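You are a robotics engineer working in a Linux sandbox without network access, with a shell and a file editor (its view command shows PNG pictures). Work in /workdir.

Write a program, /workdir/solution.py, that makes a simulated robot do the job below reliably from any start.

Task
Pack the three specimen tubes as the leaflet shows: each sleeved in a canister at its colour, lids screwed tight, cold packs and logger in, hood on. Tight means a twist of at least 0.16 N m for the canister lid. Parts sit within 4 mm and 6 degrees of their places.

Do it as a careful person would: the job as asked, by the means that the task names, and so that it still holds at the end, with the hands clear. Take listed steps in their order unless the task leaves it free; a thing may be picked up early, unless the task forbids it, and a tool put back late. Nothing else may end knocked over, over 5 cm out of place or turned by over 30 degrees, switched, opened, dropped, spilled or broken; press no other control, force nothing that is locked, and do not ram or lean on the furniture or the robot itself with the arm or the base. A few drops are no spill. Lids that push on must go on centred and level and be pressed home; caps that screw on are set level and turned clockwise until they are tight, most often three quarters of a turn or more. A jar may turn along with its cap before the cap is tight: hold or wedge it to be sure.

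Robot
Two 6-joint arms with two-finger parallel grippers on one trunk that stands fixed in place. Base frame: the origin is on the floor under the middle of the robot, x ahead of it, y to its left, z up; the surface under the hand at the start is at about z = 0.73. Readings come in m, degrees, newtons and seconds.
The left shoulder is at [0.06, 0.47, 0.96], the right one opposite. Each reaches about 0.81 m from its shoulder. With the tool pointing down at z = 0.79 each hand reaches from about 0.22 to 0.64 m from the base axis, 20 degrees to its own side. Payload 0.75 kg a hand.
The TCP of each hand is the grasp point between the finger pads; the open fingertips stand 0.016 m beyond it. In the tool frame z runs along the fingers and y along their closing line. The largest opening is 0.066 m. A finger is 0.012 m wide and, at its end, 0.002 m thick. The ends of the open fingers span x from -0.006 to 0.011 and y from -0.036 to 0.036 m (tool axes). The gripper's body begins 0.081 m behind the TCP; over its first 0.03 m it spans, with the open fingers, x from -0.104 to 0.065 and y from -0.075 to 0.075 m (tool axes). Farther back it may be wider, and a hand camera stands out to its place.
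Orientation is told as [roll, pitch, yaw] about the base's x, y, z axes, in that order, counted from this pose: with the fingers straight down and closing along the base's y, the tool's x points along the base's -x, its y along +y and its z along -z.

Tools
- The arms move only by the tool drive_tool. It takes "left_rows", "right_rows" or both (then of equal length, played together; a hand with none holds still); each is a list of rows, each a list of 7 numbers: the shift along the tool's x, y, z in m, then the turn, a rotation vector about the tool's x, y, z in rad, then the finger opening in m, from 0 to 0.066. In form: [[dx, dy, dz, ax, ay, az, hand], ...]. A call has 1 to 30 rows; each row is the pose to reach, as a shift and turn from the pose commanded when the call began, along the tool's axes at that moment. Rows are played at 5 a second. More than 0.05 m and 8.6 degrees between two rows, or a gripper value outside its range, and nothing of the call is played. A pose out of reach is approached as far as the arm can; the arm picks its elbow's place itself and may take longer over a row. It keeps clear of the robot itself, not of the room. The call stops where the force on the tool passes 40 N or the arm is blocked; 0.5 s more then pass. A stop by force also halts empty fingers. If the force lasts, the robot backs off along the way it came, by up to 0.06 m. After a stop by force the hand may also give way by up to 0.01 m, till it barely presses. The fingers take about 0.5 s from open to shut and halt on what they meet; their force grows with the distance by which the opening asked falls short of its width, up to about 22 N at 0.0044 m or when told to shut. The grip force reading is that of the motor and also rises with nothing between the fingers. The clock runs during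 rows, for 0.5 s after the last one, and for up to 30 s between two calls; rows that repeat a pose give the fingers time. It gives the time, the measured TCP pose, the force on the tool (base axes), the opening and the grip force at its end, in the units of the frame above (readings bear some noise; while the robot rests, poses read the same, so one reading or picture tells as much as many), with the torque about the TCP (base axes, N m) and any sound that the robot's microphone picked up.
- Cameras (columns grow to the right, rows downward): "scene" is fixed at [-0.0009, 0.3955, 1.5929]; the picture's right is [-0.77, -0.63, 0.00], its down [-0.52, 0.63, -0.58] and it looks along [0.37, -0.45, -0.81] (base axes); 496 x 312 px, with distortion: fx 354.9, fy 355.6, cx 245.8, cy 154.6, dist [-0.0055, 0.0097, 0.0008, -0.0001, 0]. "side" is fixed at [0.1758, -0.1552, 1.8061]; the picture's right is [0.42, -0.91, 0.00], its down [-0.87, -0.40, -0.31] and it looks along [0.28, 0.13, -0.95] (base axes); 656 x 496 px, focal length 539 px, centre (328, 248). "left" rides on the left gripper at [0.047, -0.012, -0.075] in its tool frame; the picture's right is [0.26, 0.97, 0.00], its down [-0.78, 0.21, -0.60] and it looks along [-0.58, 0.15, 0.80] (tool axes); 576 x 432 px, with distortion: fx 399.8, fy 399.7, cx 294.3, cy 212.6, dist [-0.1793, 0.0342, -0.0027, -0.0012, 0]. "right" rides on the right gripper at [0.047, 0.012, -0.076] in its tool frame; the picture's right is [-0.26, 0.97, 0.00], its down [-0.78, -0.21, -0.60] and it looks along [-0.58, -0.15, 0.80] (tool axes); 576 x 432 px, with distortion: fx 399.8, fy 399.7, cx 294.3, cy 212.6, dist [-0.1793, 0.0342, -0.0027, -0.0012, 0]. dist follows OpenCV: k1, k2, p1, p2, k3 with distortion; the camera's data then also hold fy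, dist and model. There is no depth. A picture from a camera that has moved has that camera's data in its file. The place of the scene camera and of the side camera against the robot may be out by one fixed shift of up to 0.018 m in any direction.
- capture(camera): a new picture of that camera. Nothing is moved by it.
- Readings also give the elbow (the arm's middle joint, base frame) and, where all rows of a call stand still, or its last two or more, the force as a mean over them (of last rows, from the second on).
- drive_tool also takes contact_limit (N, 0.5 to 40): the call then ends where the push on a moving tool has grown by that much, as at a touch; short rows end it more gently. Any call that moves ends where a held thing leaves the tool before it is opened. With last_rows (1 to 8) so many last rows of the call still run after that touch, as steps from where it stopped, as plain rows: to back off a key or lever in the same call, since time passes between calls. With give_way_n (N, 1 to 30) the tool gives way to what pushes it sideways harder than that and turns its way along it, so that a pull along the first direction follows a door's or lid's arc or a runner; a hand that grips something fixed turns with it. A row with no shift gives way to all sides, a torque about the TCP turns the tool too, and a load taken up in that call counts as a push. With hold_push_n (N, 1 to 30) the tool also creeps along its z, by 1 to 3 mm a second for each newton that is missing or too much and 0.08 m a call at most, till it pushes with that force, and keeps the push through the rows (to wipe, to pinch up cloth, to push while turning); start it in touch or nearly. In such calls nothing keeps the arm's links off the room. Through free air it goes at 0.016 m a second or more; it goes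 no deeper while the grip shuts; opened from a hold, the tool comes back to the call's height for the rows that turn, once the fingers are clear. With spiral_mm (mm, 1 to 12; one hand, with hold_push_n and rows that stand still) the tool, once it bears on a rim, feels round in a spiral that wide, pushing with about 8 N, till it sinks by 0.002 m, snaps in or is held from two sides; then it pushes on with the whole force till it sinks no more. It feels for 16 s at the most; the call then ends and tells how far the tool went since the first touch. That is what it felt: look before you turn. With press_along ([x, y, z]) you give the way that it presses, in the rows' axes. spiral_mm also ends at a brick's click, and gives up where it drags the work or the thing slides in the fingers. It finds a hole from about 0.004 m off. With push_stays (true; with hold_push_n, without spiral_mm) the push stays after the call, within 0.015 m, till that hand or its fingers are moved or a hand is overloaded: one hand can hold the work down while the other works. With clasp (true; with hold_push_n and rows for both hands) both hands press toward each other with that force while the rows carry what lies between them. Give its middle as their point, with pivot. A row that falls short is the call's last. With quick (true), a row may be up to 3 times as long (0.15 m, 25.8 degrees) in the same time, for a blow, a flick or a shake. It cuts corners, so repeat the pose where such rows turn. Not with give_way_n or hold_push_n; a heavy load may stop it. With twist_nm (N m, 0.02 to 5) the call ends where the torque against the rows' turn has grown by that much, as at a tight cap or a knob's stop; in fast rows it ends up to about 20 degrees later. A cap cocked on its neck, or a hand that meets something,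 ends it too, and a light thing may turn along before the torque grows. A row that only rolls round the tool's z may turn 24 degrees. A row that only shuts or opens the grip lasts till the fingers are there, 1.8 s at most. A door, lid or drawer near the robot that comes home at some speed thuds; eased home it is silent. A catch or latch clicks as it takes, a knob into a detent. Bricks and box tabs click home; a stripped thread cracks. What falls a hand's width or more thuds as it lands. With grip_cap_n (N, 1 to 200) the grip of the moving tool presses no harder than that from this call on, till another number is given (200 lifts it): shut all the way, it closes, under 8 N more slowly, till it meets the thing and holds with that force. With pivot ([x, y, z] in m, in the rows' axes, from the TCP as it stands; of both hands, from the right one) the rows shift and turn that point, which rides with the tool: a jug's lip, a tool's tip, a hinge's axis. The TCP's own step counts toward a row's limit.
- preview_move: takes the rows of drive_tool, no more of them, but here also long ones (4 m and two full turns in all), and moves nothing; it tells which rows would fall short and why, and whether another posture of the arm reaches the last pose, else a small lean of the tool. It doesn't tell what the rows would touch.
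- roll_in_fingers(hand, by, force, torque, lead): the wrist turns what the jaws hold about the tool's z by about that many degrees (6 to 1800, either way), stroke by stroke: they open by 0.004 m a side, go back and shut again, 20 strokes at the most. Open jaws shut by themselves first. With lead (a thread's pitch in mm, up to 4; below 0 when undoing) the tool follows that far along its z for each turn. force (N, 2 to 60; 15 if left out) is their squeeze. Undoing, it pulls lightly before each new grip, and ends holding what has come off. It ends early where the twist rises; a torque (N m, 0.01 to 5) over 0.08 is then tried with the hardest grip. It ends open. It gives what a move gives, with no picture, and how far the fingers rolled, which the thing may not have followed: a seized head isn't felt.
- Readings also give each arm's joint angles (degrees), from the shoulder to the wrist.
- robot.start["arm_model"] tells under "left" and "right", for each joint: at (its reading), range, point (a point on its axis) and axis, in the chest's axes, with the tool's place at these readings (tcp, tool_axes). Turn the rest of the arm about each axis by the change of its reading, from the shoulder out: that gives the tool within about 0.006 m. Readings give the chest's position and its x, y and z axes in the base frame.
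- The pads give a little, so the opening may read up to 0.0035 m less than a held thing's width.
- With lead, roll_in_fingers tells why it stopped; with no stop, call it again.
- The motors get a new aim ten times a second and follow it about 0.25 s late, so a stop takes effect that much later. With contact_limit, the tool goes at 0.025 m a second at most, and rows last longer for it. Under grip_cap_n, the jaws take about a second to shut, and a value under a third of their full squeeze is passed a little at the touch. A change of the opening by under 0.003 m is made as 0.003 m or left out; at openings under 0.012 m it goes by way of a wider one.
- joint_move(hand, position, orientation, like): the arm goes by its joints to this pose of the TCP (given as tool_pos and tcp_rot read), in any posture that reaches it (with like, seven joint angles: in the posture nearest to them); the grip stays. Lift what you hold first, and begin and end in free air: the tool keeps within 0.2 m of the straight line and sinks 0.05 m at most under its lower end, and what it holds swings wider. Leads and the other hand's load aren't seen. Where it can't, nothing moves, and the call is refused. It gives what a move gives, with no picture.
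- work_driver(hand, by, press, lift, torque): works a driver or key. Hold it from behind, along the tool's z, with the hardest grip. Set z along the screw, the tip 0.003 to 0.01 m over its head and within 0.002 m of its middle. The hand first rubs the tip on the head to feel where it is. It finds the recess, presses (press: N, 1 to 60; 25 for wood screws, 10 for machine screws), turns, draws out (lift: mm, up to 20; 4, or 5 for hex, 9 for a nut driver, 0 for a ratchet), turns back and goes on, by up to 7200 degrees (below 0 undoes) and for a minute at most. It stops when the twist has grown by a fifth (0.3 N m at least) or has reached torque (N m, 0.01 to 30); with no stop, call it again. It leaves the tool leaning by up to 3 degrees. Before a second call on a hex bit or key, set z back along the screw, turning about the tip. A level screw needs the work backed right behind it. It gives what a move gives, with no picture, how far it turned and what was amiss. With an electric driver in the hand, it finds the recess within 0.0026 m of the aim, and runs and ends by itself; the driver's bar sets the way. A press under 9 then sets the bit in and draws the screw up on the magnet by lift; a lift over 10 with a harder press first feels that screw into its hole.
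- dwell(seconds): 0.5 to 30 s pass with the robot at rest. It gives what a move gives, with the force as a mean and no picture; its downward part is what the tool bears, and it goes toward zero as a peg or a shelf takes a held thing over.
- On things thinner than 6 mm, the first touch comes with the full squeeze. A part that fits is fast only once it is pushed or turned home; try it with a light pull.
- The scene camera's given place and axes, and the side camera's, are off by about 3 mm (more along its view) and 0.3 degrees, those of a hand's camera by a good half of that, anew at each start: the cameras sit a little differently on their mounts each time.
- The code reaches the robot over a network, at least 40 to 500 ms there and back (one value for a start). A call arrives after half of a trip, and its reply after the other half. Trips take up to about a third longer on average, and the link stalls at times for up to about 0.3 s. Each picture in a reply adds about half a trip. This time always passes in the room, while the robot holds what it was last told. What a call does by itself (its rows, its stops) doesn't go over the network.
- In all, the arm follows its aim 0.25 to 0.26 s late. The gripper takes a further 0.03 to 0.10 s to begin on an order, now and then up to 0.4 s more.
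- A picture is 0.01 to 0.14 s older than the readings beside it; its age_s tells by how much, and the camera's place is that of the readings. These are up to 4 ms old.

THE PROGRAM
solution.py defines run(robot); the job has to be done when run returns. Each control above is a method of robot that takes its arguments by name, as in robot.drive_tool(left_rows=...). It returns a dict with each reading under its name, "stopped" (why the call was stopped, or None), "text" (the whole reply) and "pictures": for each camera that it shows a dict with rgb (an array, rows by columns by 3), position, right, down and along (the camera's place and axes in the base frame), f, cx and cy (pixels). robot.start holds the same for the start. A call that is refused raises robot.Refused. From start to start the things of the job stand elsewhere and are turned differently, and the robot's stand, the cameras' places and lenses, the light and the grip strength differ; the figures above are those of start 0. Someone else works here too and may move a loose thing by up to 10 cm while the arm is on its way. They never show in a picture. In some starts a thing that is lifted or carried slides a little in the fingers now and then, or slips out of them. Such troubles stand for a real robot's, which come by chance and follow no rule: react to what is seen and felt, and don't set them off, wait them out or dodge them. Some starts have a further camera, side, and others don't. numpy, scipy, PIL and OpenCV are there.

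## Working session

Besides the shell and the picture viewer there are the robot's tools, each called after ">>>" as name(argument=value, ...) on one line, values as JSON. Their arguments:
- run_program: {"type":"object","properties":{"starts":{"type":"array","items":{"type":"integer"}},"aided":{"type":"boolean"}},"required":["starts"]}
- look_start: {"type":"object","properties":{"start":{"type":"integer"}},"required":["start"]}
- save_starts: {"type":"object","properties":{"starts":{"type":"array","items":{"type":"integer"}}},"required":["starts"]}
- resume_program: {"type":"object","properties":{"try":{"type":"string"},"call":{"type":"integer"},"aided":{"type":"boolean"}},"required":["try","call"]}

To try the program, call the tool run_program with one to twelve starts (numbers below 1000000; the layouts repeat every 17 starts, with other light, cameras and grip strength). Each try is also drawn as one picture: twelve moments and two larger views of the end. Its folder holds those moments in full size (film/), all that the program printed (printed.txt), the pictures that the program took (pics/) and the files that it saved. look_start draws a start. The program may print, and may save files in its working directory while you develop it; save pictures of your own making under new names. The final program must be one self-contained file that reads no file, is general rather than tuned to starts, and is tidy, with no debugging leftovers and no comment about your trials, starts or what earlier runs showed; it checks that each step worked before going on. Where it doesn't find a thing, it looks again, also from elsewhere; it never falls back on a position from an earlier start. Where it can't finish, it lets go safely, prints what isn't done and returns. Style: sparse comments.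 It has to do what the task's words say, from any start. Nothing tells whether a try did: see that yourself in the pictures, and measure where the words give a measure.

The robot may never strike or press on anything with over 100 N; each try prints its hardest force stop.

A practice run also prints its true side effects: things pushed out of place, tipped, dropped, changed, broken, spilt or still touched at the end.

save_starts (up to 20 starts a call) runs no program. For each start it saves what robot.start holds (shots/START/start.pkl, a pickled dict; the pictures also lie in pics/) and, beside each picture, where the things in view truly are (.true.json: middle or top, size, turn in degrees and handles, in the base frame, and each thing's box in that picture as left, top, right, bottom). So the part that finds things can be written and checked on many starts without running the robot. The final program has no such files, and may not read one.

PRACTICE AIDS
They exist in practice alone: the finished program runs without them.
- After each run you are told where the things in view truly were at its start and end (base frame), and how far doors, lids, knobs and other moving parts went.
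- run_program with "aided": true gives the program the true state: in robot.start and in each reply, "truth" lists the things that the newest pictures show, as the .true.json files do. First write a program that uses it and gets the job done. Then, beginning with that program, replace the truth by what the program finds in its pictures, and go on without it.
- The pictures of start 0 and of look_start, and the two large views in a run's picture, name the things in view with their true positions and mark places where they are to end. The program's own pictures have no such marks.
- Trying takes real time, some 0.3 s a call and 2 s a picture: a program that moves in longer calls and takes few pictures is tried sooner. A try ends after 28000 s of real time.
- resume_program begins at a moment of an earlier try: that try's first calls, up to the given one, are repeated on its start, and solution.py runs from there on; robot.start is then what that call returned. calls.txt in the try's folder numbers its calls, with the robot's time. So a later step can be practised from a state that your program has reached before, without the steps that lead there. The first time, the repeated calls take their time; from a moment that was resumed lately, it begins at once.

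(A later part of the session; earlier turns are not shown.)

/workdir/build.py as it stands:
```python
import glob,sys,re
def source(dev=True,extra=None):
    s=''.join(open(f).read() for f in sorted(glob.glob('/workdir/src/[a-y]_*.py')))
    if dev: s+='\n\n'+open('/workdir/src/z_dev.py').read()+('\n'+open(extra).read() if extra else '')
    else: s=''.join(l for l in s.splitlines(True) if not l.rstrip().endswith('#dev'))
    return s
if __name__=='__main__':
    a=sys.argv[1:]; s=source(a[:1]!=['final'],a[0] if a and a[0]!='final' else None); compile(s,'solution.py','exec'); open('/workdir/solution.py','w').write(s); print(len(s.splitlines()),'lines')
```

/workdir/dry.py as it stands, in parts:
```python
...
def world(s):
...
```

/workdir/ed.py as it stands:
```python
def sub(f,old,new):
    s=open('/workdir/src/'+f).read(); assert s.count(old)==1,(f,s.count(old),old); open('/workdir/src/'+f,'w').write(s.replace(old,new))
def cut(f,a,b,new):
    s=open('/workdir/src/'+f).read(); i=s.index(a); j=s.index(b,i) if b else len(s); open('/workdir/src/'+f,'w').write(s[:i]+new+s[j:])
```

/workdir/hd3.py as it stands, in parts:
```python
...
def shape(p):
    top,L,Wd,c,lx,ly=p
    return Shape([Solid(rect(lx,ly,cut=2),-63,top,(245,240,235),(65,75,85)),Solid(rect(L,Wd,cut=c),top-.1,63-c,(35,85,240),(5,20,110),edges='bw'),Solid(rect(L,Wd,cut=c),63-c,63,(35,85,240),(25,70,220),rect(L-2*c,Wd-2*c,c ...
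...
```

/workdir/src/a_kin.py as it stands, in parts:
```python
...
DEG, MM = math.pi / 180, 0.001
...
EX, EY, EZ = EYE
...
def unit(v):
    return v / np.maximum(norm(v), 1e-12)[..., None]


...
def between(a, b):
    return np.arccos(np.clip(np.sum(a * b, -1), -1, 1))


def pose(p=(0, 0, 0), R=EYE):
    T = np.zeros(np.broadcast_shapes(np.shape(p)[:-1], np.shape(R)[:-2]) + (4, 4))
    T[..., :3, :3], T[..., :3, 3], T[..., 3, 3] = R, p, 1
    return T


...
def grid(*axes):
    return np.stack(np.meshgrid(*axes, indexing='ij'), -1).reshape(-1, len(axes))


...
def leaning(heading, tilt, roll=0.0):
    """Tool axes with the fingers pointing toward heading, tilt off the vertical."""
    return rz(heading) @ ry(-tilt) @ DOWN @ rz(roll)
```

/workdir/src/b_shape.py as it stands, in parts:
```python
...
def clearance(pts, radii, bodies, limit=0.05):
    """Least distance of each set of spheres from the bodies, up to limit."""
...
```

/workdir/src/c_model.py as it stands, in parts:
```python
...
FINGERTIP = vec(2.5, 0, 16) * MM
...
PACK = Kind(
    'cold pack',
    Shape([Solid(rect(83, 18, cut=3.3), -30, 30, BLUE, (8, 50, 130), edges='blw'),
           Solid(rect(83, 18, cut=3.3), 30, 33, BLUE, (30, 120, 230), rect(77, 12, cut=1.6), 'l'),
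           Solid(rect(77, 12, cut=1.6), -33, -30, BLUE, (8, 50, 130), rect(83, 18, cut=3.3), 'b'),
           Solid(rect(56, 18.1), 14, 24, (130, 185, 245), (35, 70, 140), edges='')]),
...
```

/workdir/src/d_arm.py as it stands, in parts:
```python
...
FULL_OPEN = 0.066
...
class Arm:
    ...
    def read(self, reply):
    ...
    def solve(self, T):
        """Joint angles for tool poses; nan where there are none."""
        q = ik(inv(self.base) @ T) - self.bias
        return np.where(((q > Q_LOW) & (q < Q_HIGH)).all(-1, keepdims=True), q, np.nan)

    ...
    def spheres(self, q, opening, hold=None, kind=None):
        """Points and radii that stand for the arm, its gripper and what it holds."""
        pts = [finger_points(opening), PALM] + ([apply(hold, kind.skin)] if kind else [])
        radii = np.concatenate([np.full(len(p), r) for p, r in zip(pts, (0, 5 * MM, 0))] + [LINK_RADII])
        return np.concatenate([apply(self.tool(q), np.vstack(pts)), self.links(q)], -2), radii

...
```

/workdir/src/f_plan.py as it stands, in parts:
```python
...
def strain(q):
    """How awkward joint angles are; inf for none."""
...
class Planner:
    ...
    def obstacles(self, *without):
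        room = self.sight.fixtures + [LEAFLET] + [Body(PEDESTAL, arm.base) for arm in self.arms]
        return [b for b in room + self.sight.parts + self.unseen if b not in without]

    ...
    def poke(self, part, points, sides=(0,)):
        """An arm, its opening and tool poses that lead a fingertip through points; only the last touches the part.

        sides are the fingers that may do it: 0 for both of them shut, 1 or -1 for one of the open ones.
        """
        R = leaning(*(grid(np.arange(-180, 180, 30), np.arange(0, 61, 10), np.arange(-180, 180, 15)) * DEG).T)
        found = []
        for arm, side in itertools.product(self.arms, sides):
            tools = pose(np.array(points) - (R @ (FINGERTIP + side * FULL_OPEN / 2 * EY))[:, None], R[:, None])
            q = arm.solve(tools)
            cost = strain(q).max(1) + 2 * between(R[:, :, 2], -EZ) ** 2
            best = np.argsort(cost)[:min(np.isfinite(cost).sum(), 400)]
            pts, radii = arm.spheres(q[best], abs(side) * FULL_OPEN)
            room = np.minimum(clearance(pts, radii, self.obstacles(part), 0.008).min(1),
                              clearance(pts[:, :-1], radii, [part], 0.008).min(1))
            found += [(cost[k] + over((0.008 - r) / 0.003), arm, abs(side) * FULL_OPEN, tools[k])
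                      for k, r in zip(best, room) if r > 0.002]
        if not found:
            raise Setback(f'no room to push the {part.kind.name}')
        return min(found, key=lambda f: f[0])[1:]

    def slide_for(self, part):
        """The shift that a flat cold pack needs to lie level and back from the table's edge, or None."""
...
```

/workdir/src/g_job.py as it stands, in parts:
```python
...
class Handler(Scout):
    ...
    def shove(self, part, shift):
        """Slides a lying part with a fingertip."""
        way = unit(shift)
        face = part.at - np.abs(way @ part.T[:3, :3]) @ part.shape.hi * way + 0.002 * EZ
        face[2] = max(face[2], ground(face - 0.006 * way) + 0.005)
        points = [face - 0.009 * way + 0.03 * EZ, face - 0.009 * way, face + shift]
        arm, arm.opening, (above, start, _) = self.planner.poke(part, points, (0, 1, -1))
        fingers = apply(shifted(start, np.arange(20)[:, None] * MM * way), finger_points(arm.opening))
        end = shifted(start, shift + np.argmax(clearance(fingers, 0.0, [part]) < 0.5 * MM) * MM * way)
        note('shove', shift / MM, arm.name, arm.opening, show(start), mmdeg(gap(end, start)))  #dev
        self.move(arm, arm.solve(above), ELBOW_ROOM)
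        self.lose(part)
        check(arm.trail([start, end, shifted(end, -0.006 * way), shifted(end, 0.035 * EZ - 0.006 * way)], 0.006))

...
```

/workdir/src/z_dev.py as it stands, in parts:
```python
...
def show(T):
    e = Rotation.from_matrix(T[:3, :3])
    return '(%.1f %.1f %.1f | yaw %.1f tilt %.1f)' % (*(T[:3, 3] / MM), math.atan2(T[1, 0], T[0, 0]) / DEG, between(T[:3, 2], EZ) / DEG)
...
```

```bash
cd /workdir && cat src/c_model.py && cat dry.py x6.py
```

```text
# ---------------------------------------------------------------- the bench, its parts and the gripper

MAT_TOP, RACK_FLOOR, TRAY_FLOOR, LEDGE, TRAY_TOP = 8, 12, 24, 44, 59
MAT_X, MAT_Y = (-195, 138.6), (-426, 430)
TABLE_FRONT, TABLE_LEFT = -255, 500
POCKETS = [(0, 78), (0, 0), (0, -78)]
SLOTS = [(57, 63), (57, -63), (-57, 63), (-57, -63)]
LOGGER_SLOT, LABEL_X = (-57, 0), -35
TUBE_HOLES = [(105, 210), (105, 290), (105, 370)]
RACK_SLOTS = [(x, y) for x in (-153, -97) for y in (-227, -343)]
STAND = (-155, -60)
COLOURS = {'red': (240, 35, 40), 'yellow': (250, 220, 55), 'green': (22, 190, 65)}
WHITE, SLATE, GREY = (235, 228, 222), (40, 45, 62), (130, 128, 130)


def tray_shape(labels):
    holes = []
    for lx, ly, (x, y) in ([(47.1, 47.1, p) for p in POCKETS] + [(19.5, 84.4, p) for p in SLOTS]
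                           + [(17.3, 27.4, LOGGER_SLOT)]):
        holes += [Solid(rect(lx, ly, x, y), TRAY_FLOOR, TRAY_TOP - 1.99, (125, 122, 125), (35, 38, 48), edges='lb'),
                  Solid(rect(lx, ly, x, y), TRAY_TOP - 2, TRAY_TOP + 0.01, WHITE, GREY, rect(lx + 4, ly + 4, x, y), '')]
    return Shape([Solid(rect(186, 260.2), MAT_TOP, LEDGE, WHITE, (55, 65, 75), edges='lw'),
                  Solid(rect(152.2, 226.5), LEDGE - 0.1, TRAY_TOP - 2, WHITE, (60, 62, 70), edges='lb'),
                  Solid(rect(152.2, 226.5), TRAY_TOP - 2, TRAY_TOP, WHITE, GREY, rect(148.2, 222.5), '')]
                 + [Solid(rect(11.3, 33.4, LABEL_X, y), TRAY_TOP - 1, TRAY_TOP + 0.1, COLOURS[name], edges='l')
                    for name, (_, y) in zip(labels, POCKETS)], holes)


def slab(xs, ys, z0, z1, top, wall=None, edges='l'):
    return Shape([Solid(rect(np.ptp(xs), np.ptp(ys), np.mean(xs), np.mean(ys)), z0, z1, top, wall, edges=edges)])


def rack(lx, ly, x, y, top):
    return Body(Shape([Solid(rect(lx, ly, x, y), MAT_TOP, top, SLATE, (18, 20, 28))]), slop=0.8 * MM)


MAT = Body(slab(MAT_X, MAT_Y, 0, MAT_TOP, (110, 150, 130), (110, 150, 130)), slop=2 * MM)
TABLE = Body(slab((TABLE_FRONT, 700), (-1500, TABLE_LEFT), -30, 0, (190, 182, 182)), slop=4 * MM)
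RACKS = [rack(33.5, 199, 105.4, 290.5, 36.7), rack(92, 220, -125, -285.3, 22.8), rack(35.5, 47.4, *STAND, 23.2)]
PEDESTAL = Shape([Solid(rect(520, 960, -140), -360, -113, SLATE), Solid(circle(212), -114, -65, SLATE)])
LEAFLET = Body(slab((0, 40), (-300, 300), 0, 340, WHITE), pose((0.15, 0, 0), ry(22 * DEG)))


class Kind:
    """A sort of part: its shape, its turns about z that look alike, the axes that may point up and its grips."""

    def __init__(self, name, shape, turns, ups, grips, mass, stands=False):
        self.name, self.shape, self.mass, self.stands = name, shape, mass, stands
        self.detour = 2.5
        self.round = turns > 4
        self.turns = pose(R=rz(np.arange(turns) * 2 * math.pi / turns))
        self.ups, self.half = ups, shape.hi[2]
        self.grips, self.widths, self.costs = map(np.array, zip(*grips))
        fine = clearance(apply(self.grips, PALM), 0.0, [Body(shape)]) > 3 * MM
        self.grips, self.widths, self.costs = self.grips[fine], self.widths[fine], self.costs[fine]
        rings = [(s.low, s.high) for s in shape.solids]
        self.skin = np.vstack([(a + t * (b - a))[::4 if len(a) > 16 else 1] for a, b in rings for t in (0, 0.5, 1)])
        if not self.round:
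            self.skin = np.vstack([self.skin] + [box_points(s.middle - s.half, s.middle + s.half, 0.03)
                                                 for s in shape.solids[:1]])

    def height(self, T):
        """How far the origin lies above the lowest point."""
        return -(self.shape.corners @ T[2, :3]).min()


def box_points(lo, hi, step):
    pts = grid(*(np.linspace(a, b, int((b - a) / step) + 2) for a, b in zip(lo, hi)))
    return pts[(np.isclose(pts, lo) | np.isclose(pts, hi)).any(1)]


def grips(frame, width, points, leans=range(-105, 106, 7), shorts=(0, 5, 9), cost=0.0):
    """Tool poses that close along the y of frame on points (x, y, z, cost), leaning off its z."""
    return [(pose(vec(*p[:3]) * MM, frame @ ry(lean * DEG) @ DOWN) @ pose(vec(-2, 0, -4 - short) * MM),
             width * MM, cost + p[3] + 0.02 * short ** 2) for p in points for lean in leans for short in shorts]


def on_axis(*heights):
    return [(0, 0, z, cost) for z, cost in heights]


FINGER_Z = vec(16, 12, 7, 1, -6, -14, -22, -31, -40, -50, -60, -70)
FINGER = np.vstack([np.c_[np.interp(FINGER_Z, (-60, 16), x), np.interp(FINGER_Z, (-70, 16), y), FINGER_Z]
                    for x in ((-35, -6), (-5, 2.5), (25, 11)) for y in ((0, 0), (42, 3))]) * MM
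FINGERTIP = vec(2.5, 0, 16) * MM
BLOCKS = [((-38, -75, -115), (20, 75, -73)), ((-104, -22, -125), (-38, 22, -77)), ((20, -28, -105), (62, 28, -75))]
PALM = np.vstack([box_points(vec(*lo) * MM, vec(*hi) * MM, 0.024) for lo, hi in BLOCKS])
PALM = PALM[PALM[:, 2] > -0.106]


def finger_points(opening):
    half = FINGER + (0, opening / 2, 0)
    return np.vstack([half, half * (1, -1, 1)])


@functools.lru_cache(100)
def gripper_shape(opening, grow=0.0):
    """Fingers in slices, and the blocks behind them."""
    def cut(z, side):
        x = [np.interp(z, (-60, 16), ends) for ends in ((-35 - grow, -6 - grow), (25 + grow, 11 + grow))]
        y = np.interp(z, (-70, 16), (42, 3))
        return rect(x[1] - x[0], y + grow, np.mean(x), side * (opening / MM + y + grow) / 2)
    levels = (-70, 16 + grow) if grow else (-70, -50, -34, -20, -8, 4, 16)
    fingers = [Solid(cut(a, side), a, b, SLATE, high=cut(b, side))
               for a, b in zip(levels, levels[1:]) for side in (1, -1)]
    blocks = [slab((lo[0], hi[0]), (lo[1], hi[1]), lo[2], hi[2], SLATE).solids[0] for lo, hi in BLOCKS]
    return Shape(fingers + blocks + [Solid(rect(70, 70), -230, -110, SLATE)])


IVORY, FOAM, ORANGE, BLUE = (225, 215, 200), (165, 168, 185), (250, 120, 50), (45, 140, 245)
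CHARCOAL, INK, NAVY = (45, 48, 62), (12, 16, 27), (35, 85, 240)
CANISTER = Kind(
    'canister',
    Shape([Solid(rect(46, 46, cut=3.4), -33, 18.6, IVORY, (120, 125, 115)),
           Solid(circle(44), 18, 33, IVORY, (150, 150, 140), edges='lw')],
          [Solid(circle(37.1), -30, 33.1, (100, 100, 100), (55, 57, 62), edges='l')]),
    4, (EZ, EY, -EZ), grips(EYE, 46, on_axis((16, 0.3), (11, 0), (0, 0), (-12, 0.2))), 0.04, True)
SLEEVE = Kind(
    'sleeve',
    Shape([Solid(circle(35.3), -36, 38, FOAM, (65, 75, 90), edges='lw'),
           Solid(circle(32), -38, -36, FOAM, (65, 75, 90), circle(35.3), 'b')],
          [Solid(circle(18), -35, 38.1, (15, 15, 22), (15, 15, 22), edges='l')]),
    24, (EZ, EY, -EZ), grips(EYE, 35.3, on_axis((33, 0.6), (28, 0.2), (20, 0), (5, 0), (-12, 0.2))), 0.01, True)
TUBES = {name: Kind(
    name + ' tube',
    Shape([Solid(circle(16.5), -42, -13, (150, 135, 95), (115, 105, 80), edges='w'),
           Solid(circle(13), -44, -42, (150, 135, 95), (115, 105, 80), circle(16.5), 'b'),
           Solid(circle(16.5), -13, 30, (170, 170, 175), (135, 140, 155), edges='w'),
           Solid(circle(17.1), 29, 44, colour, vec(*colour) * 0.6)]),
    24, (EZ, EY), grips(EYE, 17, on_axis((38, 0.2), (33, 0), (20, 0), (0, 0), (-20, 0.2))), 0.015)
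    for name, colour in COLOURS.items()}
LID = Kind(
    'lid',
    Shape([Solid(circle(51.7), -25, 25, ORANGE, (160, 55, 15))],
          [Solid(circle(45), -25.1, 22, (110, 40, 12), (70, 22, 8), edges='b')]),
    24, (EZ, EY, -EZ), grips(EYE, 52, on_axis((17, 0.3), (10, 0), (0, 0), (-10, 0.2))), 0.03, True)
PACK = Kind(
    'cold pack',
    Shape([Solid(rect(83, 18, cut=3.3), -30, 30, BLUE, (8, 50, 130), edges='blw'),
           Solid(rect(83, 18, cut=3.3), 30, 33, BLUE, (30, 120, 230), rect(77, 12, cut=1.6), 'l'),
           Solid(rect(77, 12, cut=1.6), -33, -30, BLUE, (8, 50, 130), rect(83, 18, cut=3.3), 'b'),
           Solid(rect(56, 18.1), 14, 24, (130, 185, 245), (35, 70, 140), edges='')]),
    2, (EZ, EY, EX, -EZ),
    grips(EYE, 18, [(x, 0, z, (x / 30) ** 2 + c) for x in (0, -15, 15, -28, 28) for z, c in ((24, 0.3), (16, 0))],
          range(-91, 92, 7), (0, 6))
    + [grip for a in (90, -90) for grip in grips(rx(a * DEG), 66, [(0, 0, 0, 0)], (-14, -7, 0, 7, 14), (14,), -3.0)],
    0.08)
LOGGER = Kind(
    'logger',
    Shape([Solid(rect(26, 16, cut=2), -32, 32, CHARCOAL, INK),
           Solid(rect(26, 16, cut=2), 32, 34, CHARCOAL, INK, rect(22, 12, cut=0.9), ''),
           Solid(rect(22, 12, cut=0.9), -34, -32, CHARCOAL, INK, rect(26, 16, cut=2), 'b'),
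           Solid(rect(20, 0.1, 0, -8), 17, 29, (150, 175, 160), (55, 80, 85)),
           Solid(rect(7, 1, 0, -8), 6.5, 13.5, (30, 160, 70), (12, 70, 40), edges='')]),
    1, (EZ, EY, -EY, EX, -EX),
    [grip for k in range(4) for grip in grips(rz(k * 90 * DEG), 26 if k % 2 else 16,
                                              on_axis((29, 0.4), (24, 0.1), (10, 0), (-10, 0.2)))], 0.03)
HOOD = Kind(
    'hood',
    Shape([Solid(rect(259.6, 185, cut=2), -63, 37.1, (245, 240, 235), (65, 75, 85)),
           Solid(rect(79.5, 19.6, cut=2), 37, 61, NAVY, (5, 20, 110), edges='bw'),
           Solid(rect(79.5, 19.6, cut=2), 61, 63, NAVY, (25, 70, 220), rect(75.5, 15.6, cut=1), 'b')]),
    1, (EZ,),
    [grip for k in (0, 2) for grip in grips(rz(k * 90 * DEG), 20, [(x, 0, 54, (x / 10) ** 2) for x in (0, -8, 8)],
                                            range(-63, 64, 3), (0, 3))], 0.25)


HOMES = {PACK: RACK_SLOTS, LOGGER: [STAND], **{kind: TUBE_HOLES for kind in TUBES.values()}}
ACROSS = rz(-90 * DEG)


class Part(Body):
    """goal is where it is meant to go, and placed whether it sits there."""

    def __init__(self, kind, T):
        super().__init__(kind.shape, T, 0.35 * MM)
        self.kind = kind
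        self.holder, self.goal, self.placed = None, None, False
# planner dry run on true layouts with ideal kinematics
import build,dev,sys,time; exec(build.source())
class R: pass
def world(s):
    r=R(); r.start=dev.start(s); o=dev.off(s)+[.455,-.07,.73]; W=pose(o); S=Sight(); A=[Arm(r,h,W) for h in('left','right')]; A[0].other,A[1].other=A[1],A[0]
    for a in A: a.q=a.home
    K={'square':CANISTER,'sleeve':SLEEVE,'lid':LID,'pack':PACK,'logger':LOGGER,'hood':HOOD,**TUBES}
    for t in dev.truth(s):
        k=[K[w] for w in t['name'].split() if w in K][-1] if 'lid' not in t['name'] else LID
        T=pose(np.array(t['centre'])-o,rz(t['yaw']*DEG)@(rx(90*DEG) if t['tilt']>60 else EYE)); 
        if t['tilt']>60 and k is SLEEVE: T=pose(T[:3,3],rx(-90*DEG))
        S.parts.append(Part(k,T))
    for y in(.29,.2): S.parts.append(Part(LID,pose((-.135,y,.033))))
    return S,A
def goals(S):
    t=S.tray
    for p in POCKETS[::-1]: yield CANISTER,Goal(seat(p,CANISTER,24),.035,.012,t)
    for p in POCKETS[::-1]: yield SLEEVE,Goal(seat(p,SLEEVE,28),.063,.02,t)
    for p,c in list(zip(POCKETS,COLOURS))[::-1]: yield TUBES[c],Goal(seat(p,TUBES[c],34),.07,.02,t)
    for p in POCKETS[::-1]: yield LID,Goal(seat(p,LID,77),.047,0,t)
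    for p in sorted(SLOTS,key=lambda p:(-p[1],-p[0])): yield PACK,Goal(seat(p,PACK,24,ACROSS),.035,.024,t,lean=True)
    yield LOGGER,Goal(seat(LOGGER_SLOT,LOGGER,24,ACROSS),.035,.02,t)
    yield HOOD,Goal(seat((0,0),HOOD,44,ACROSS),.09,0,t)
for s in map(int,sys.argv[1:]) if __name__=='__main__' else ():
    S,A=world(s); P=Planner(S,A); P.unseen=[]; t0=time.time(); out=[]
    for kind,goal in goals(S):
        c=sorted([p for p in S.parts if p.kind is kind and not p.placed],key=lambda p:(abs(p.T[2,2])>.5 if kind is PACK else 0,abs(p.at[1]))); t=time.time()
        part=c[0]; txt=''
        d=lambda w:'%s%d'%(w.arm.name[0].upper(),between((w.T@w.grip)[:3,2],-EZ)/DEG)
        for leg in range(7):
            plan=P.plan(part,goal)
            if plan.take is None: txt+=' FAIL'; break
            a=plan.take.arm
            if not part.holder:
                txt+=' [%.1f]'%plan.cost*(leg==0)+d(plan.take); a.q=a.solve(shifted(plan.take.T@plan.take.grip,.04*EZ)); a.part,a.hold,part.holder,a.width=part,inv(plan.take.grip),a,plan.take.width; continue
            a.part=None
            if plan.meet: b=a.other; txt+='~'+d(plan.meet); b.part,b.hold,part.holder,b.width=part,inv(plan.meet.grip),b,plan.meet.width; continue
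            part.holder=None; part.T=plan.leave.goal.T; up=(plan.leave.T[2,3]-part.T[2,3])/MM; ln=between(plan.leave.T[:3,2],EZ)/DEG
            txt+='>'+d(plan.leave)+('+%d'%up if up>1 else '')+('/%d'%ln if ln>1 else '')
            if plan.leave.goal is goal: break
            txt+='(%d,%d)'%tuple(part.at[:2]/MM)
        part.T=goal.T; part.placed=True; part.holder=None
        for a in A: a.part=None
        out.append(kind.name[:3]+txt+(' %.0fs'%(time.time()-t) if time.time()-t>3 else ''))
    print(s,'%.0fs'%(time.time()-t0),'; '.join(out),flush=True)
def steps(self):
    yield 'finding the parts'
    labels, tray = self.persist(self.survey, tries=3), self.sight.tray
    yield 'cold packs in'
    n = sum(p.kind is PACK and abs(p.T[2, 2]) < .5 for p in self.sight.parts)
    for place in sorted(SLOTS, key=lambda p: (-p[1], -p[0]))[:max(n, 1)]:
        self.bring(PACK, Goal(seat(place, PACK, TRAY_FLOOR, ACROSS), 0.035, 0.024, tray, lean=True), lambda part: abs(part.T[2, 2]) > 0.5, tries=4)
    yield 'hood on'
    self.bring(HOOD, Goal(seat((0, 0), HOOD, LEDGE, ACROSS.T), 0.09, 0.0, tray, snug=0.015), tries=3)
Packer.steps = steps
```

```bash
cd /workdir && cat src/e_see.py
```

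```text
# ---------------------------------------------------------------- seeing

TABLE_HEIGHT = 0.73
ZONE = np.array([[-0.275, -0.56], [0.15, 0.52]])
LEVELS = vec(0, MAT_TOP, RACK_FLOOR, TRAY_FLOOR, TRAY_TOP) * MM
LOOSE = covariance((3, 3, 3), (6, 6, 6))
SLID = covariance((2.5, 2.5, 0.2), (0.3, 0.3, 5))


def overhead(pic, xs, ys, z):
    """Pixels and tones of a level plane."""
    uv = pic.project(grid(xs, ys, [z])).reshape(len(xs), len(ys), 2)
    return uv, tone(pic.sample(uv)).astype(np.float32)


def find_bench(pic):
    """The world's pose in the base frame, from the green mat and the tray's holes, and how well they match."""
    cell = 0.004
    xs, ys = np.arange(-0.1, 1.05, cell), np.arange(-0.9, 0.9, cell)
    uv, shade = overhead(pic, xs, ys, TABLE_HEIGHT + MAT_TOP * MM)
    green = np.clip((shade[..., 2] / 2 - 0.75 * shade[..., 1] - 0.05) / 0.06, 0, 1) * pic.within(uv)
    light = np.maximum(overhead(pic, xs, ys, TABLE_HEIGHT + TRAY_TOP * MM)[1][..., 0], 4.4)
    cells = grid(np.arange(-75, 76), np.arange(-125, 126), [0]) * cell
    best = (-1, None)
    for yaw in np.arange(-20, 20.1, 1) * DEG:
        local = cells @ rz(yaw)
        beyond = MAT.shape.solids[0].distance(local + MAT_TOP * MM * EZ)
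        tray = (np.abs(local[:, :2]) < (0.074, 0.111)).all(1)
        mat = np.where(tray, -1.0, np.where(beyond < 1e-6, 1.0, -2.0 * (beyond < 0.05)))
        face = np.min([hole.distance(local[tray] + 0.05 * EZ) for hole in tray_shape(COLOURS).holes], 0) > 0.001
        holes = np.zeros(len(cells))
        holes[tray] = face - face.mean()
        mat, holes = (t.reshape(151, 251).astype(np.float32) for t in (mat, holes))
        score = (cv2.matchTemplate(green.astype(np.float32), mat, cv2.TM_CCORR) / np.sum(mat > 0)
                 + cv2.matchTemplate(light, holes, cv2.TM_CCORR) / np.sum(holes ** 2) / 2)
        i, j = np.unravel_index(score.argmax(), score.shape)
        if score[i, j] > best[0]:
            best = (score[i, j], pose((xs[i + 75], ys[j + 125], TABLE_HEIGHT), rz(yaw)))
    return best[1], best[0]


def likeness(seen, expected):
    chroma = 0.16 + 0.3 * norm(expected[..., 1:])
    d = seen - expected
    light = d[..., 0] / np.where(d[..., 0] < 0, 0.8, 0.6)
    return np.exp(-0.5 * (light ** 2 + (norm(d[..., 1:]) / chroma) ** 2))


def resting(kind, up):
    T = levelled(pose(), up if up[2] > -1 else unit(up + 1e-9 * EY))
    return shifted(T, kind.height(T) * EZ)


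def ground(xy):
    """Height of what a part would lie on."""
    x, y = xy[..., 0] / MM, xy[..., 1] / MM
    mat = (x > MAT_X[0]) & (x < MAT_X[1]) & (y > MAT_Y[0]) & (y < MAT_Y[1])
    return np.where((np.abs(x) < 76) & (np.abs(y) < 113), TRAY_TOP, mat * MAT_TOP) * MM


class Sight:
    """What is known of the bench, and the ways to learn more from pictures."""

    def __init__(self):
        self.tray = Body(tray_shape(COLOURS), slop=0.25 * MM)
        self.fixtures = [self.tray, MAT, TABLE] + RACKS
        self.parts = []
        self.stencils = {}

    def bodies(self, pic, *extra):
        return list(dict.fromkeys(self.fixtures + self.parts + pic.screens + list(extra)))

    def look(self, arm):
        """A picture from the hand's camera, placed by the fixtures that it shows."""
        pic = Picture(arm.robot.capture(camera=arm.name)['pictures'][arm.name])
        arm.sharpen(pic.read @ inv(arm.read_mount), 0.01)
        self.place_camera(pic, arm)
        return pic

    def place_camera(self, pic, arm):
        pic.q = arm.q
        expected, H = arm.camera(arm.q)
        doubt = H @ arm.doubt @ H.T + VIEW_NOISE
        prior = np.linalg.inv(doubt)
        others = arm.other.bodies(grow=4.0)
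        own = gripper_shape(round(arm.width, 3), 2.5)

        def put(T):
            pic.T, pic.screens = T, others + [Body(own, T @ inv(arm.mount))]

        put(expected)
        spread = pic.f[0] * (np.trace(doubt[3:, 3:]) + np.trace(doubt[:3, :3]) / 0.09) ** 0.5
        wide = spread > 10
        fits = []
        for T in self.sweep(pic, min(2 * spread, 72)) if wide else [expected]:
            put(T)
            stages = [covariance(5, 0.7), covariance(2.5, 0.3), covariance(1, 0.1)] if wide else [doubt]
            for stage in stages:
                outline = Outline(pic, self.bodies(pic), self.fixtures, 7.0)
                if len(outline) < 25:
                    break
                d, A, support = align([(outline, -outline.rates(pic, pic.T[:3, 3]), pic)], prior,
                                      gap(pic.T, expected), stage)
                put(nudged(pic.T, d))
            else:
                fits.append((support.mean(), support.sum(), pic.T, A))
        pic.support, count, T, A = max(fits, key=lambda fit: fit[0], default=(0, 0, expected, None))
        pic.sure = pic.support > 0.4 and count > (60 if wide else 15)
        put(T if pic.sure else expected)
        if pic.sure:
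            arm.learn(arm.q, T, A, prior @ gap(T, expected))

    def sweep(self, pic, reach):
        """The likeliest camera poses, by sliding and rolling the fixtures' outline over the picture."""
        outline = Outline(pic, self.bodies(pic), self.fixtures, 10.0)
        if len(outline) < 25:
            return []
        shade = tone(cv2.GaussianBlur(pic.rgb.astype(np.float32), (0, 0), 2)).astype(np.float32)
        slopes = [cv2.Sobel(shade, -1, 1, 0), cv2.Sobel(shade, -1, 0, 1)]
        shifts = grid(*[np.arange(-reach, reach + 1, 3)] * 2)
        found = []
        for roll in np.arange(-4, 4.1) * min(reach / 30, 2) * DEG:
            T = pic.T @ pose(R=rz(roll))
            uv = pic.project(outline.pts, T)[:, None] + shifts
            rise = sum(np.einsum('nkc,nc->nk', pic.sample(uv, slope), unit(outline.step) * outline.normal[:, k:k + 1])
                       for k, slope in enumerate(slopes))
            score = (np.tanh(1.5 * rise) * pic.within(uv)).sum(0)
            du, dv = shifts[score.argmax()] / pic.f
            found.append((score.max(), T @ pose(R=ry(-du) @ rx(dv))))
        return [T for _, T in sorted(found, key=lambda f: -f[0])[:3]]

    def fit(self, part, pics, doubt, rounds=2):
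        """Moves a part to where its edges show; returns how well they do on all sides of it."""
        start, prior = part.T, np.linalg.inv(doubt)
        for k in range(rounds):
            outlines = [(Outline(pic, self.bodies(pic, part), [part], 4.0, part in self.parts), pic) for pic in pics]
            terms = [(o, o.rates(pic, part.at), pic) for o, pic in outlines if len(o) > 5]
            part.seen = sum(len(term[0]) for term in terms)
            if part.seen < 12:
                return 0.0
            d, A, support = align(terms, prior, gap(part.T, start), doubt * 0.3 ** k)
            part.T, part.doubt = nudged(part.T, d), np.linalg.inv(A + prior)
        support = support * np.concatenate([np.ones(len(o)) if pic.mask is None else
                                            pic.sample(o.uv[None], pic.mask)[0] / 100 for o, _, pic in terms])
        outward = unit(np.vstack([J[:, :3] * np.sign(np.sum(J[:, :3] * (o.pts - part.at), 1))[:, None]
                                  for o, J, _ in terms])) @ part.T[:3, :3]
        sides = np.maximum(np.c_[outward, -outward], 0) ** 4
        shares = (support @ sides + support.mean()) / (sides.sum(0) + 1)
        return float(np.exp(np.log(shares + 1e-3).mean()))

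    def colour_match(self, part, pics):
        """How well the pixels that a part should cover have its colours."""
        found = []
        for pic in pics:
            uv = pic.project(apply(part.T, part.shape.corners))
            uv = uv if uv.min() > -900 else np.array([(0, 0), (pic.w, pic.h)])
            lo, hi = np.maximum(uv.min(0), 2), np.minimum(uv.max(0), (pic.w - 3, pic.h - 3))
            if (hi - lo).min() > 4:
                uv = grid(*(np.linspace(a, b, 22) for a, b in zip(lo, hi)))
                bodies = self.bodies(pic, part)
                _, colour, who = trace(bodies, pic.T[:3, 3], pic.rays(uv))
                on = who == bodies.index(part)
                found.append(likeness(tone(pic.sample(uv[None])[0]), tone(colour))[on])
        return np.concatenate(found).mean() if sum(map(len, found)) else 0.0

    def rest(self, part, pics):
        """Sets a part level on the surface under it where the pictures agree with that."""
        up = max(np.vstack([EYE, -EYE]), key=lambda axis: part.T[2, :3] @ axis)
        if part.kind.round and abs(up[2]) < 1:
            up = unit(part.T[2, :3] * (1, 1, 0))
        T = levelled(part.T, up)
        foot = T[2, 3] - part.kind.height(T)
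        under = ground(apply(T, part.kind.skin * 0.8))
        sunk = [z for z in LEVELS[2:4] if any(norm(T[:2, 3] - vec(*p) * MM) < 0.004
                                              for p in (POCKETS + SLOTS + [LOGGER_SLOT] if z > 0.02 else
                                                        TUBE_HOLES + RACK_SLOTS + [STAND]))]
        floor = sunk[0] if sunk and foot < sunk[0] + 0.01 else under.max()
        tilt = between(part.T[2, :3], up)
        if abs(foot - floor) < 4 * MM and tilt < (5 if sunk or np.ptp(under) == 0 else 2.5) * DEG:
            part.T = shifted(T, (floor - foot) * EZ)
            return self.fit(part, pics, SLID)
        propped = np.ptp(under) > 0 or clearance(apply(part.T, part.kind.skin), 0.0, RACKS + [self.tray]
                                                 + [p for p in self.parts if p is not part]) < 4 * MM
        return self.fit(part, pics, LOOSE * 0.3) * (0.9 if propped else 0.6)

    def judge(self, kind, T, pics):
        """A part fitted from a rough pose, and its merit."""
        part = Part(kind, T)
        if self.fit(part, pics, LOOSE, 2) < 0.25:
            return 0.0, part
        edges = self.rest(part, pics)
        return edges * self.colour_match(part, pics) ** 0.5 * min(1.0, part.seen / 40), part

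    def merit(self, part, pics, doubt):
        return self.fit(part, pics, doubt, 3) * self.colour_match(part, pics) ** 0.15 * min(1.0, part.seen / 40)

    def best_fit(self, part, pics, starts, doubt, favour=0.04):
        """Fits a known part from each of some poses, until one does well; the first pose is favoured."""
        found = []
        for k, T in enumerate(starts):
            part.T = T
            merit = self.merit(part, pics, doubt)
            found.append((merit + favour * (k == 0), merit, part.T, part.seen))
            if found[-1][0] > 0.76:
                break
        _, merit, part.T, part.seen = max(found, key=lambda f: f[0])
        return merit

    def follow(self, body, pics, doubt):
        """Updates the pose of something that can only have shifted a little."""
        T = body.T
        if self.fit(body, pics, doubt) < 0.4:
            body.T = T

    def gone(self, pic):
        """The loose parts whose places a picture shows without them."""
        found = []
        for part in self.parts:
            if not part.holder and not part.placed and pic.within(pic.project(part.at), 20):
                T = part.T
                merit = self.merit(part, [pic], SLID)
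                if part.seen > 50 and merit < 0.2:
                    found.append(part)
                    note('gone', part.kind.name, show(T), round(merit, 2), part.seen)  #dev
                part.T = T
        return found

    def read_labels(self, pics):
        """The colours of the labels beside the three pockets."""
        def match(labels):
            spots = [grid(LABEL_X + vec(-3, 0, 3), y + vec(-10, 0, 10), [TRAY_TOP]) * MM for _, y in POCKETS]
            return sum(np.sum(pic.within(uv) * likeness(tone(pic.sample(uv)), tone(vec(*COLOURS[name]))))
                       for name, spot in zip(labels, spots) for pic in pics for uv in [pic.project(spot[None])])
        labels = max(itertools.permutations(COLOURS), key=match)
        self.tray.shape = tray_shape(labels)
        return labels

    def judge_tilted(self, kind, T, pics):
        """As judge, but a part at the mat's edge may also lean outward."""
        found = [self.judge(kind, T, pics)]
        top = T[:3, 3] + kind.height(T) * EZ
        for outward in (EX, -EX, EY, -EY):
            if kind is not HOOD and ground(top - 0.05 * outward) > ground(top + 0.01 * outward) == 0:
                leant = turned(shifted(T, (0.004 - ground(top)) * EZ), top, rot(np.cross(EZ, outward) * 13 * DEG))
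                found += [self.judge(kind, leant @ pose(R=rz(yaw * DEG)), pics)
                          for yaw in ((0, 30, 60) if kind is CANISTER and T[2, 2] > 0.5 else (0,))]
        return max(found, key=lambda j: j[0])

    def stencil(self, kind, up):
        """Pairs of points across the edges of a resting part as seen from above, their tones and their height."""
        key = (kind.name, tuple(up))
        if key not in self.stencils:
            above = Picture(dict(rgb=np.zeros((400, 400, 3)), f=1200, cx=200, cy=200, position=EZ,
                                 right=EX, down=-EY, along=-EZ))
            part = Part(kind, resting(kind, up))
            outline = Outline(above, [part, Body(MAT.shape, pose(-MAT_TOP * MM * EZ), 0.0)], [part], 3.0)
            outline.keep(norm(outline.pts[:, :2]) < 0.06)
            outline.keep(np.linspace(0, len(outline) - 1, 24).astype(int))
            across = outline.normal[:, None] * (1, -1) * vec(-2.5, 2.5)[:, None] * MM
            self.stencils[key] = (outline.pts[:, None, :2] + across, outline.sides, outline.inner,
                                  np.median(outline.pts[:, 2]))
        return self.stencils[key]

    def unexplained(self, pic):
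        """A mask of the picture that is low on known edges and parts, and nil where something is in the way."""
        bodies = self.bodies(pic)
        uv = grid(np.arange(3, pic.h, 6), np.arange(3, pic.w, 6))[:, ::-1]
        who = trace(bodies, pic.T[:3, 3], pic.rays(uv))[2]
        worth = np.array([0 if b.slop is None else 50 if b in self.parts else 100 for b in bodies] + [100], np.uint8)
        mask = cv2.resize(worth[who].reshape(pic.h // 6, -1), (pic.w, pic.h), interpolation=cv2.INTER_NEAREST)
        for u, v in Outline(pic, bodies, self.fixtures, 4.0).uv:
            cv2.circle(mask, (round(u), round(v)), 3, 50, -1)
        return mask

    def seeds(self, kind, up, pic, box, floor):
        """Scores and rough poses at which a picture may show a part that rests this way up."""
        pts, tones, inner, height = self.stencil(kind, up)
        cell, rim = 0.002, 33
        xs, ys = (np.arange(a - rim * cell, b + rim * cell, cell) for a, b in box.T)
        uv, shade = overhead(pic, xs, ys, floor + height)
        worth, shade = (pic.sample(uv, pic.mask) * pic.within(uv)).ravel() / 100, shade.reshape(-1, 3)
        distinct, which = np.unique(tones.reshape(-1, 3).round(1) * inner.reshape(-1, 1), axis=0, return_inverse=True)
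        like = np.array([likeness(shade, t) ** 0.5 if t.any() else np.ones(len(shade)) for t in distinct], np.float32)
        which = which.reshape(-1, 2)
        cells = grid(np.arange(rim, len(xs) - rim), np.arange(rim, len(ys) - rim)) @ (len(ys), 1)
        cells = cells[pic.within(uv).ravel()[cells]]

        def scores(at, steps, picked):
            total = 0.0
            for (i, j), (a, b) in zip(steps[picked], which[picked]):
                edge = np.minimum(norm(shade[at + i] - shade[at + j]) / 0.35, 1)
                total = total + like[a, at + i] * like[b, at + j] * edge * np.minimum(worth[at + i], worth[at + j])
            return total / len(steps[picked])

        found = []
        for yaw in np.arange(0, 1 if kind.round and up[2] else 90 if kind is CANISTER and up[2] else 180, 7.5) * DEG:
            steps = np.round(pts @ rz(yaw)[:2, :2].T / cell).astype(int) @ (len(ys), 1)
            colour = sum(like[a, cells + i] * like[b, cells + j] * worth[cells + i]
                         for (i, j), (a, b) in zip(steps[::4], which[::4]))
            best = cells[colour > 1.5]
            best = best[np.argsort(-scores(best, steps, slice(1, None, 4)))[:400]]
            score = scores(best, steps, slice(None))
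            for k in np.argsort(-score)[:40]:
                xy = vec(xs[best[k] // len(ys)], ys[best[k] % len(ys)])
                if score[k] > 0.25 and abs(ground(xy) - floor) < 0.01:
                    found.append((score[k], xy, yaw, up))
        return found

    def overlaps(self, part, nest=()):
        core = apply(part.T, np.vstack([part.kind.skin * 0.6, np.zeros(3)]))
        return clearance(core, 0.0, [p for p in self.parts if p is not part and p not in nest]) < 0

    def adopt(self, judged, count, nest=()):
        found = []
        for merit, part in sorted(judged, key=lambda j: -j[0]):
            if merit > 0.38 and len(found) < count and not self.overlaps(part, nest):
                self.parts.append(part)
                found.append(part)
                part.merit = merit  #dev
        return found

    def hunt(self, kind, count, pics, ups, box=ZONE):
        """Adds up to count parts of a kind that show in the pictures, resting one of these ways up."""
        on_tray = np.clip(box, (-0.08, -0.12), (0.08, 0.12))
        seeds = []
        for pic in pics:
            pic.mask = self.unexplained(pic)
            for up, (area, floor) in itertools.product(ups, ((box, 4 * MM), (on_tray, TRAY_TOP * MM))):
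                seeds += self.seeds(kind, up, pic, area, floor)
        tried, judged = [], []
        for score, xy, yaw, up in sorted(seeds, key=lambda seed: -seed[0]):
            if len(tried) >= 3 * count + 2 * len(ups):
                break
            T = pose(np.r_[xy, ground(xy)], rz(yaw)) @ resting(kind, up)
            if any(u is up and norm(xy - at) < 0.02 for at, u in tried) or self.overlaps(Part(kind, T)):
                continue
            tried.append((xy, up))
            merit, part = self.judge_tilted(kind, T, pics)
            if merit > 0.15 and kind is not HOOD and (not up[2] or len(kind.turns) == 1):
                turned_round = self.judge(kind, nudged(part.T, math.pi * np.eye(6)[5]), pics)
                note('  flip', round(merit, 2), round(turned_round[0], 2))  #dev
                merit, part = max((merit, part), turned_round, key=lambda j: j[0])
            judged.append((merit, part))
            note('seed', kind.name, up, round(score, 2), round(merit, 2), show(part.T))  #dev
        for pic in pics:
            pic.mask = None
        return self.adopt(judged, count)

    def hunt_at_home(self, kind, count, pics):
        places = [pose((x * MM, y * MM, RACK_FLOOR * MM + kind.half), ACROSS) for x, y in HOMES.get(kind, [])]
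        judged = [self.judge(kind, T, pics) for T in places]
        note('homes', kind.name, [(round(m, 2), round(self.colour_match(p, pics), 2)) for m, p in judged])  #dev
        return self.adopt([(merit, part) for (merit, part), T in zip(judged, places)
                           if norm(part.at - T[:3, 3]) < 4 * MM and self.cap_colour(part, pics)], count)

    def hunt_below(self, lost, pics):
        """Adds a lost part again if it has dropped straight down, or into the place that it was meant for."""
        kind, found = lost.kind, []
        floor = lost.kind.height(lost.T) + MAT_TOP * MM
        starts = [pose(np.r_[lost.at[:2], z], lost.T[:3, :3]) for z in np.arange(floor, lost.at[2] + 0.006, 0.008)[:12]]
        nest = [p for p in self.parts if p.placed and p.kind is not kind]
        for T in starts + ([lost.goal.seated(lost)] if lost.goal else []):
            part = Part(kind, T)
            merit = self.merit(part, pics, LOOSE) * self.colour_match(part, pics) ** 0.35
            holders = self.fixtures + [p for p in self.parts if not p.holder]
            if clearance(apply(part.T, kind.skin), 0.0, holders) < 3 * MM:
                found.append((merit, part))
        note('below', kind.name, [round(m, 2) for m, _ in found])  #dev
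        return self.adopt(found, 1, nest)

    def cap_colour(self, part, pics):
        """Whether a tube's cap has the colour of its kind; true of other parts."""
        return part.kind not in TUBES.values() or part.kind is max(
            TUBES.values(), key=lambda kind: self.colour_match(Part(kind, part.T), pics))
```

```bash
cd /workdir && export OMP_NUM_THREADS=1 && cat > q2.py <<'E'
import sys; sys.argv=sys.argv[:1]
exec(open('dry.py').read())
for s in (1,5,8,9):
    S,A=world(s); P=Planner(S,A); P.unseen=[]
    for part in [p for p in S.parts if p.kind is PACK and abs(p.T[2,2])<.5]:
        shift=P.slide_for(part); print(s,show(part.T),None if shift is None else shift/MM)
        if shift is None: continue
        way=unit(shift)
        face = part.at - np.abs(way @ part.T[:3, :3]) @ part.shape.hi * way + 0.002 * EZ
        G=grid(np.arange(-180, 180, 30), np.arange(0, 61, 10), np.arange(-180, 180, 15))
        R = leaning(*(G * DEG).T)
        for so in (.009,.016,.024):
          points = [face - so * way + 0.03 * EZ, face - so * way, face + shift]
          arm=A[1]
          for side in (0,1,-1):
            tools = pose(np.array(points) - (R @ (FINGERTIP + side * FULL_OPEN / 2 * EY))[:, None], R[:, None])
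            q = arm.solve(tools)
            cost = strain(q).max(1) + 2 * between(R[:, :, 2], -EZ) ** 2
            best=np.flatnonzero(np.isfinite(cost))
            pts, radii = arm.spheres(q[best], abs(side) * FULL_OPEN)
            r1=clearance(pts, radii, P.obstacles(part), 0.008).min(1); r2=clearance(pts[:, :-1], radii, [part], 0.008).min(1)
            ok=best[(r1>.002)&(r2>.002)]
            print('  ',so,side,len(best),(r1>.002).sum(),(r2>.002).sum(),len(ok),[(tuple(G[k]),round(cost[k],1)) for k in ok[np.argsort(cost[ok])[:3]]])
E
python q2.py 2>&1 | sed 's/np.int64//g; s/np.float64//g'
```

```text
1 (-235.0 -417.0 9.0 | yaw -92.0 tilt 90.0) [ 9.   -0.31 -0.  ]
   0.009 0 1569 179 180 0 []
   0.009 1 1559 88 191 0 []
   0.009 -1 1542 82 200 0 []
   0.016 0 1513 136 938 0 []
   0.016 1 1543 61 787 6 [(((-180), (10), (150)), (0.1)), (((-180), (20), (165)), (0.3)), (((-150), (20), (-180)), (0.3))]
   0.016 -1 1522 54 769 5 [(((-180), (10), (-150)), (0.1)), (((150), (20), (-180)), (0.2)), (((120), (20), (150)), (0.3))]
   0.024 0 1505 93 1193 33 [(((-180), (20), (-180)), (0.2)), (((150), (30), (165)), (0.5)), (((150), (30), (-165)), (0.5))]
   0.024 1 1518 35 935 12 [(((-180), (20), (-180)), (0.3)), (((-180), (20), (165)), (0.3)), (((-150), (20), (-180)), (0.3))]
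   0.024 -1 1499 30 915 10 [(((-180), (20), (-180)), (0.2)), (((-180), (20), (-165)), (0.2)), (((150), (20), (-180)), (0.2))]
Traceback (most recent call last):
  File "/workdir/q2.py", line 4, in <module>
    S,A=world(s); P=Planner(S,A); P.unseen=[]
        ~~~~~^^^
  File "<string>", line 5, in world
TypeError: 'numpy.ndarray' object is not callable
```

```bash
cd /workdir && export OMP_NUM_THREADS=1 && python - <<'E'
from ed import *
sub('g_job.py',"""        points = [face - 0.009 * way + 0.03 * EZ, face - 0.009 * way, face + shift]
""","""        points = [face - 0.022 * way + 0.03 * EZ, face - 0.022 * way, face + shift - 0.006 * way]
""")
sub('g_job.py',"np.arange(20)[:, None] * MM * way","np.arange(30)[:, None] * MM * way")
sub('f_plan.py',"min(np.isfinite(cost).sum(), 400)]","min(np.isfinite(cost).sum(), 700)]")
E
sed -i 's/face - 0.009 \* way/face - 0.022 * way/g; s/face + shift\]/face + shift - .006*way]/; s/np.arange(20)/np.arange(30)/' q.py && python q.py
```

```text
1 (-235.0 -417.0 9.0 | yaw -92.0 tilt 90.0) [ 9.   -0.31 -0.  ]
    [-267.98 -415.85   11.  ] right 0.066 (-266.7 -390.4 25.2 | yaw 150.0 tilt 160.0) z [-0.3   0.17 -0.94] contact 9 2.7s
    takes [(np.float64(1.4), 0), (np.float64(1.8), 0)]
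5 (-233.0 -321.0 9.0 | yaw -90.0 tilt 90.0) [ 7.  0. -0.]
    [-266. -321.   11.] right 0.066 (-272.0 -349.3 28.1 | yaw -165.9 tilt 160.0) z [-0.3  -0.17 -0.94] contact 8 2.5s
    takes [(np.float64(1.2), 0), (np.float64(1.9), 0)]
5 (-111.0 -477.0 9.0 | yaw 14.0 tilt 90.0) None
    takes [(np.float64(0.8), 7), (np.float64(2.7), 7)]
8 (-235.0 -215.0 9.0 | yaw 94.0 tilt 90.0) [9.   0.63 0.  ]
    [-267.92 -217.3    11.  ] right 0.066 (-266.6 -243.5 25.2 | yaw -150.0 tilt 160.0) z [-0.3  -0.17 -0.94] contact 9 3.4s
    takes [(np.float64(1.0), 0), (np.float64(2.5), 0)]
9 (-241.0 -362.0 9.0 | yaw 76.0 tilt 90.0) [15.   -3.74  0.  ]
    [-273.02 -354.02   11.  ] right 0.066 (-271.1 -324.0 25.2 | yaw 150.0 tilt 160.0) z [-0.3   0.17 -0.94] contact 8 2.7s
    takes [(np.float64(1.5), 0), (np.float64(1.7), 0)]
14 (-185.0 -474.0 12.0 | yaw 135.0 tilt 87.0) [-8.49 -8.49 -0.  ]
    [-161.36 -450.36   14.  ] right 0.0 (-141.0 -436.8 29.3 | yaw 165.2 tilt 170.0) z [-0.15  0.09 -0.98] contact 14 2.6s
    takes [(np.float64(0.5), 7), (np.float64(1.2), 7), (np.float64(2.0), 7), (np.float64(2.4), 7)]
15 (-179.0 -475.0 12.0 | yaw 145.0 tilt 83.0) [-4.59 -6.55 -0.  ]
    [-159.58 -447.27   14.  ] right 0.0 (-144.8 -433.3 29.5 | yaw 150.4 tilt 170.0) z [ 0.    0.17 -0.98] contact 15 2.6s
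    takes [(np.float64(0.5), 0), (np.float64(0.5), 14), (np.float64(1.5), 14), (np.float64(2.0), 7), (np.float64(3.4), 7)]
2 (-157.0 -479.0 9.0 | yaw -3.0 tilt 90.0) None
    takes [(np.float64(0.5), 0), (np.float64(0.5), 14), (np.float64(2.1), 14), (np.float64(2.5), 7), (np.float64(8.2), 7)]
3 (-96.0 -478.0 9.0 | yaw -157.0 tilt 90.0) None
    takes [(np.float64(0.7), 14), (np.float64(1.1), 14)]
6 (-162.0 -468.0 9.0 | yaw 177.0 tilt 90.0) None
    takes [(np.float64(0.5), 0), (np.float64(0.5), 14), (np.float64(2.7), 7), (np.float64(3.1), 14), (np.float64(9.7), 7)]
12 (-128.0 -477.0 9.0 | yaw 28.0 tilt 90.0) None
    takes [(np.float64(1.0), 7), (np.float64(2.3), 7), (np.float64(6.1), 7)]
```

```bash
cd /workdir && python build.py x6.py
```

```text
2464 lines
```

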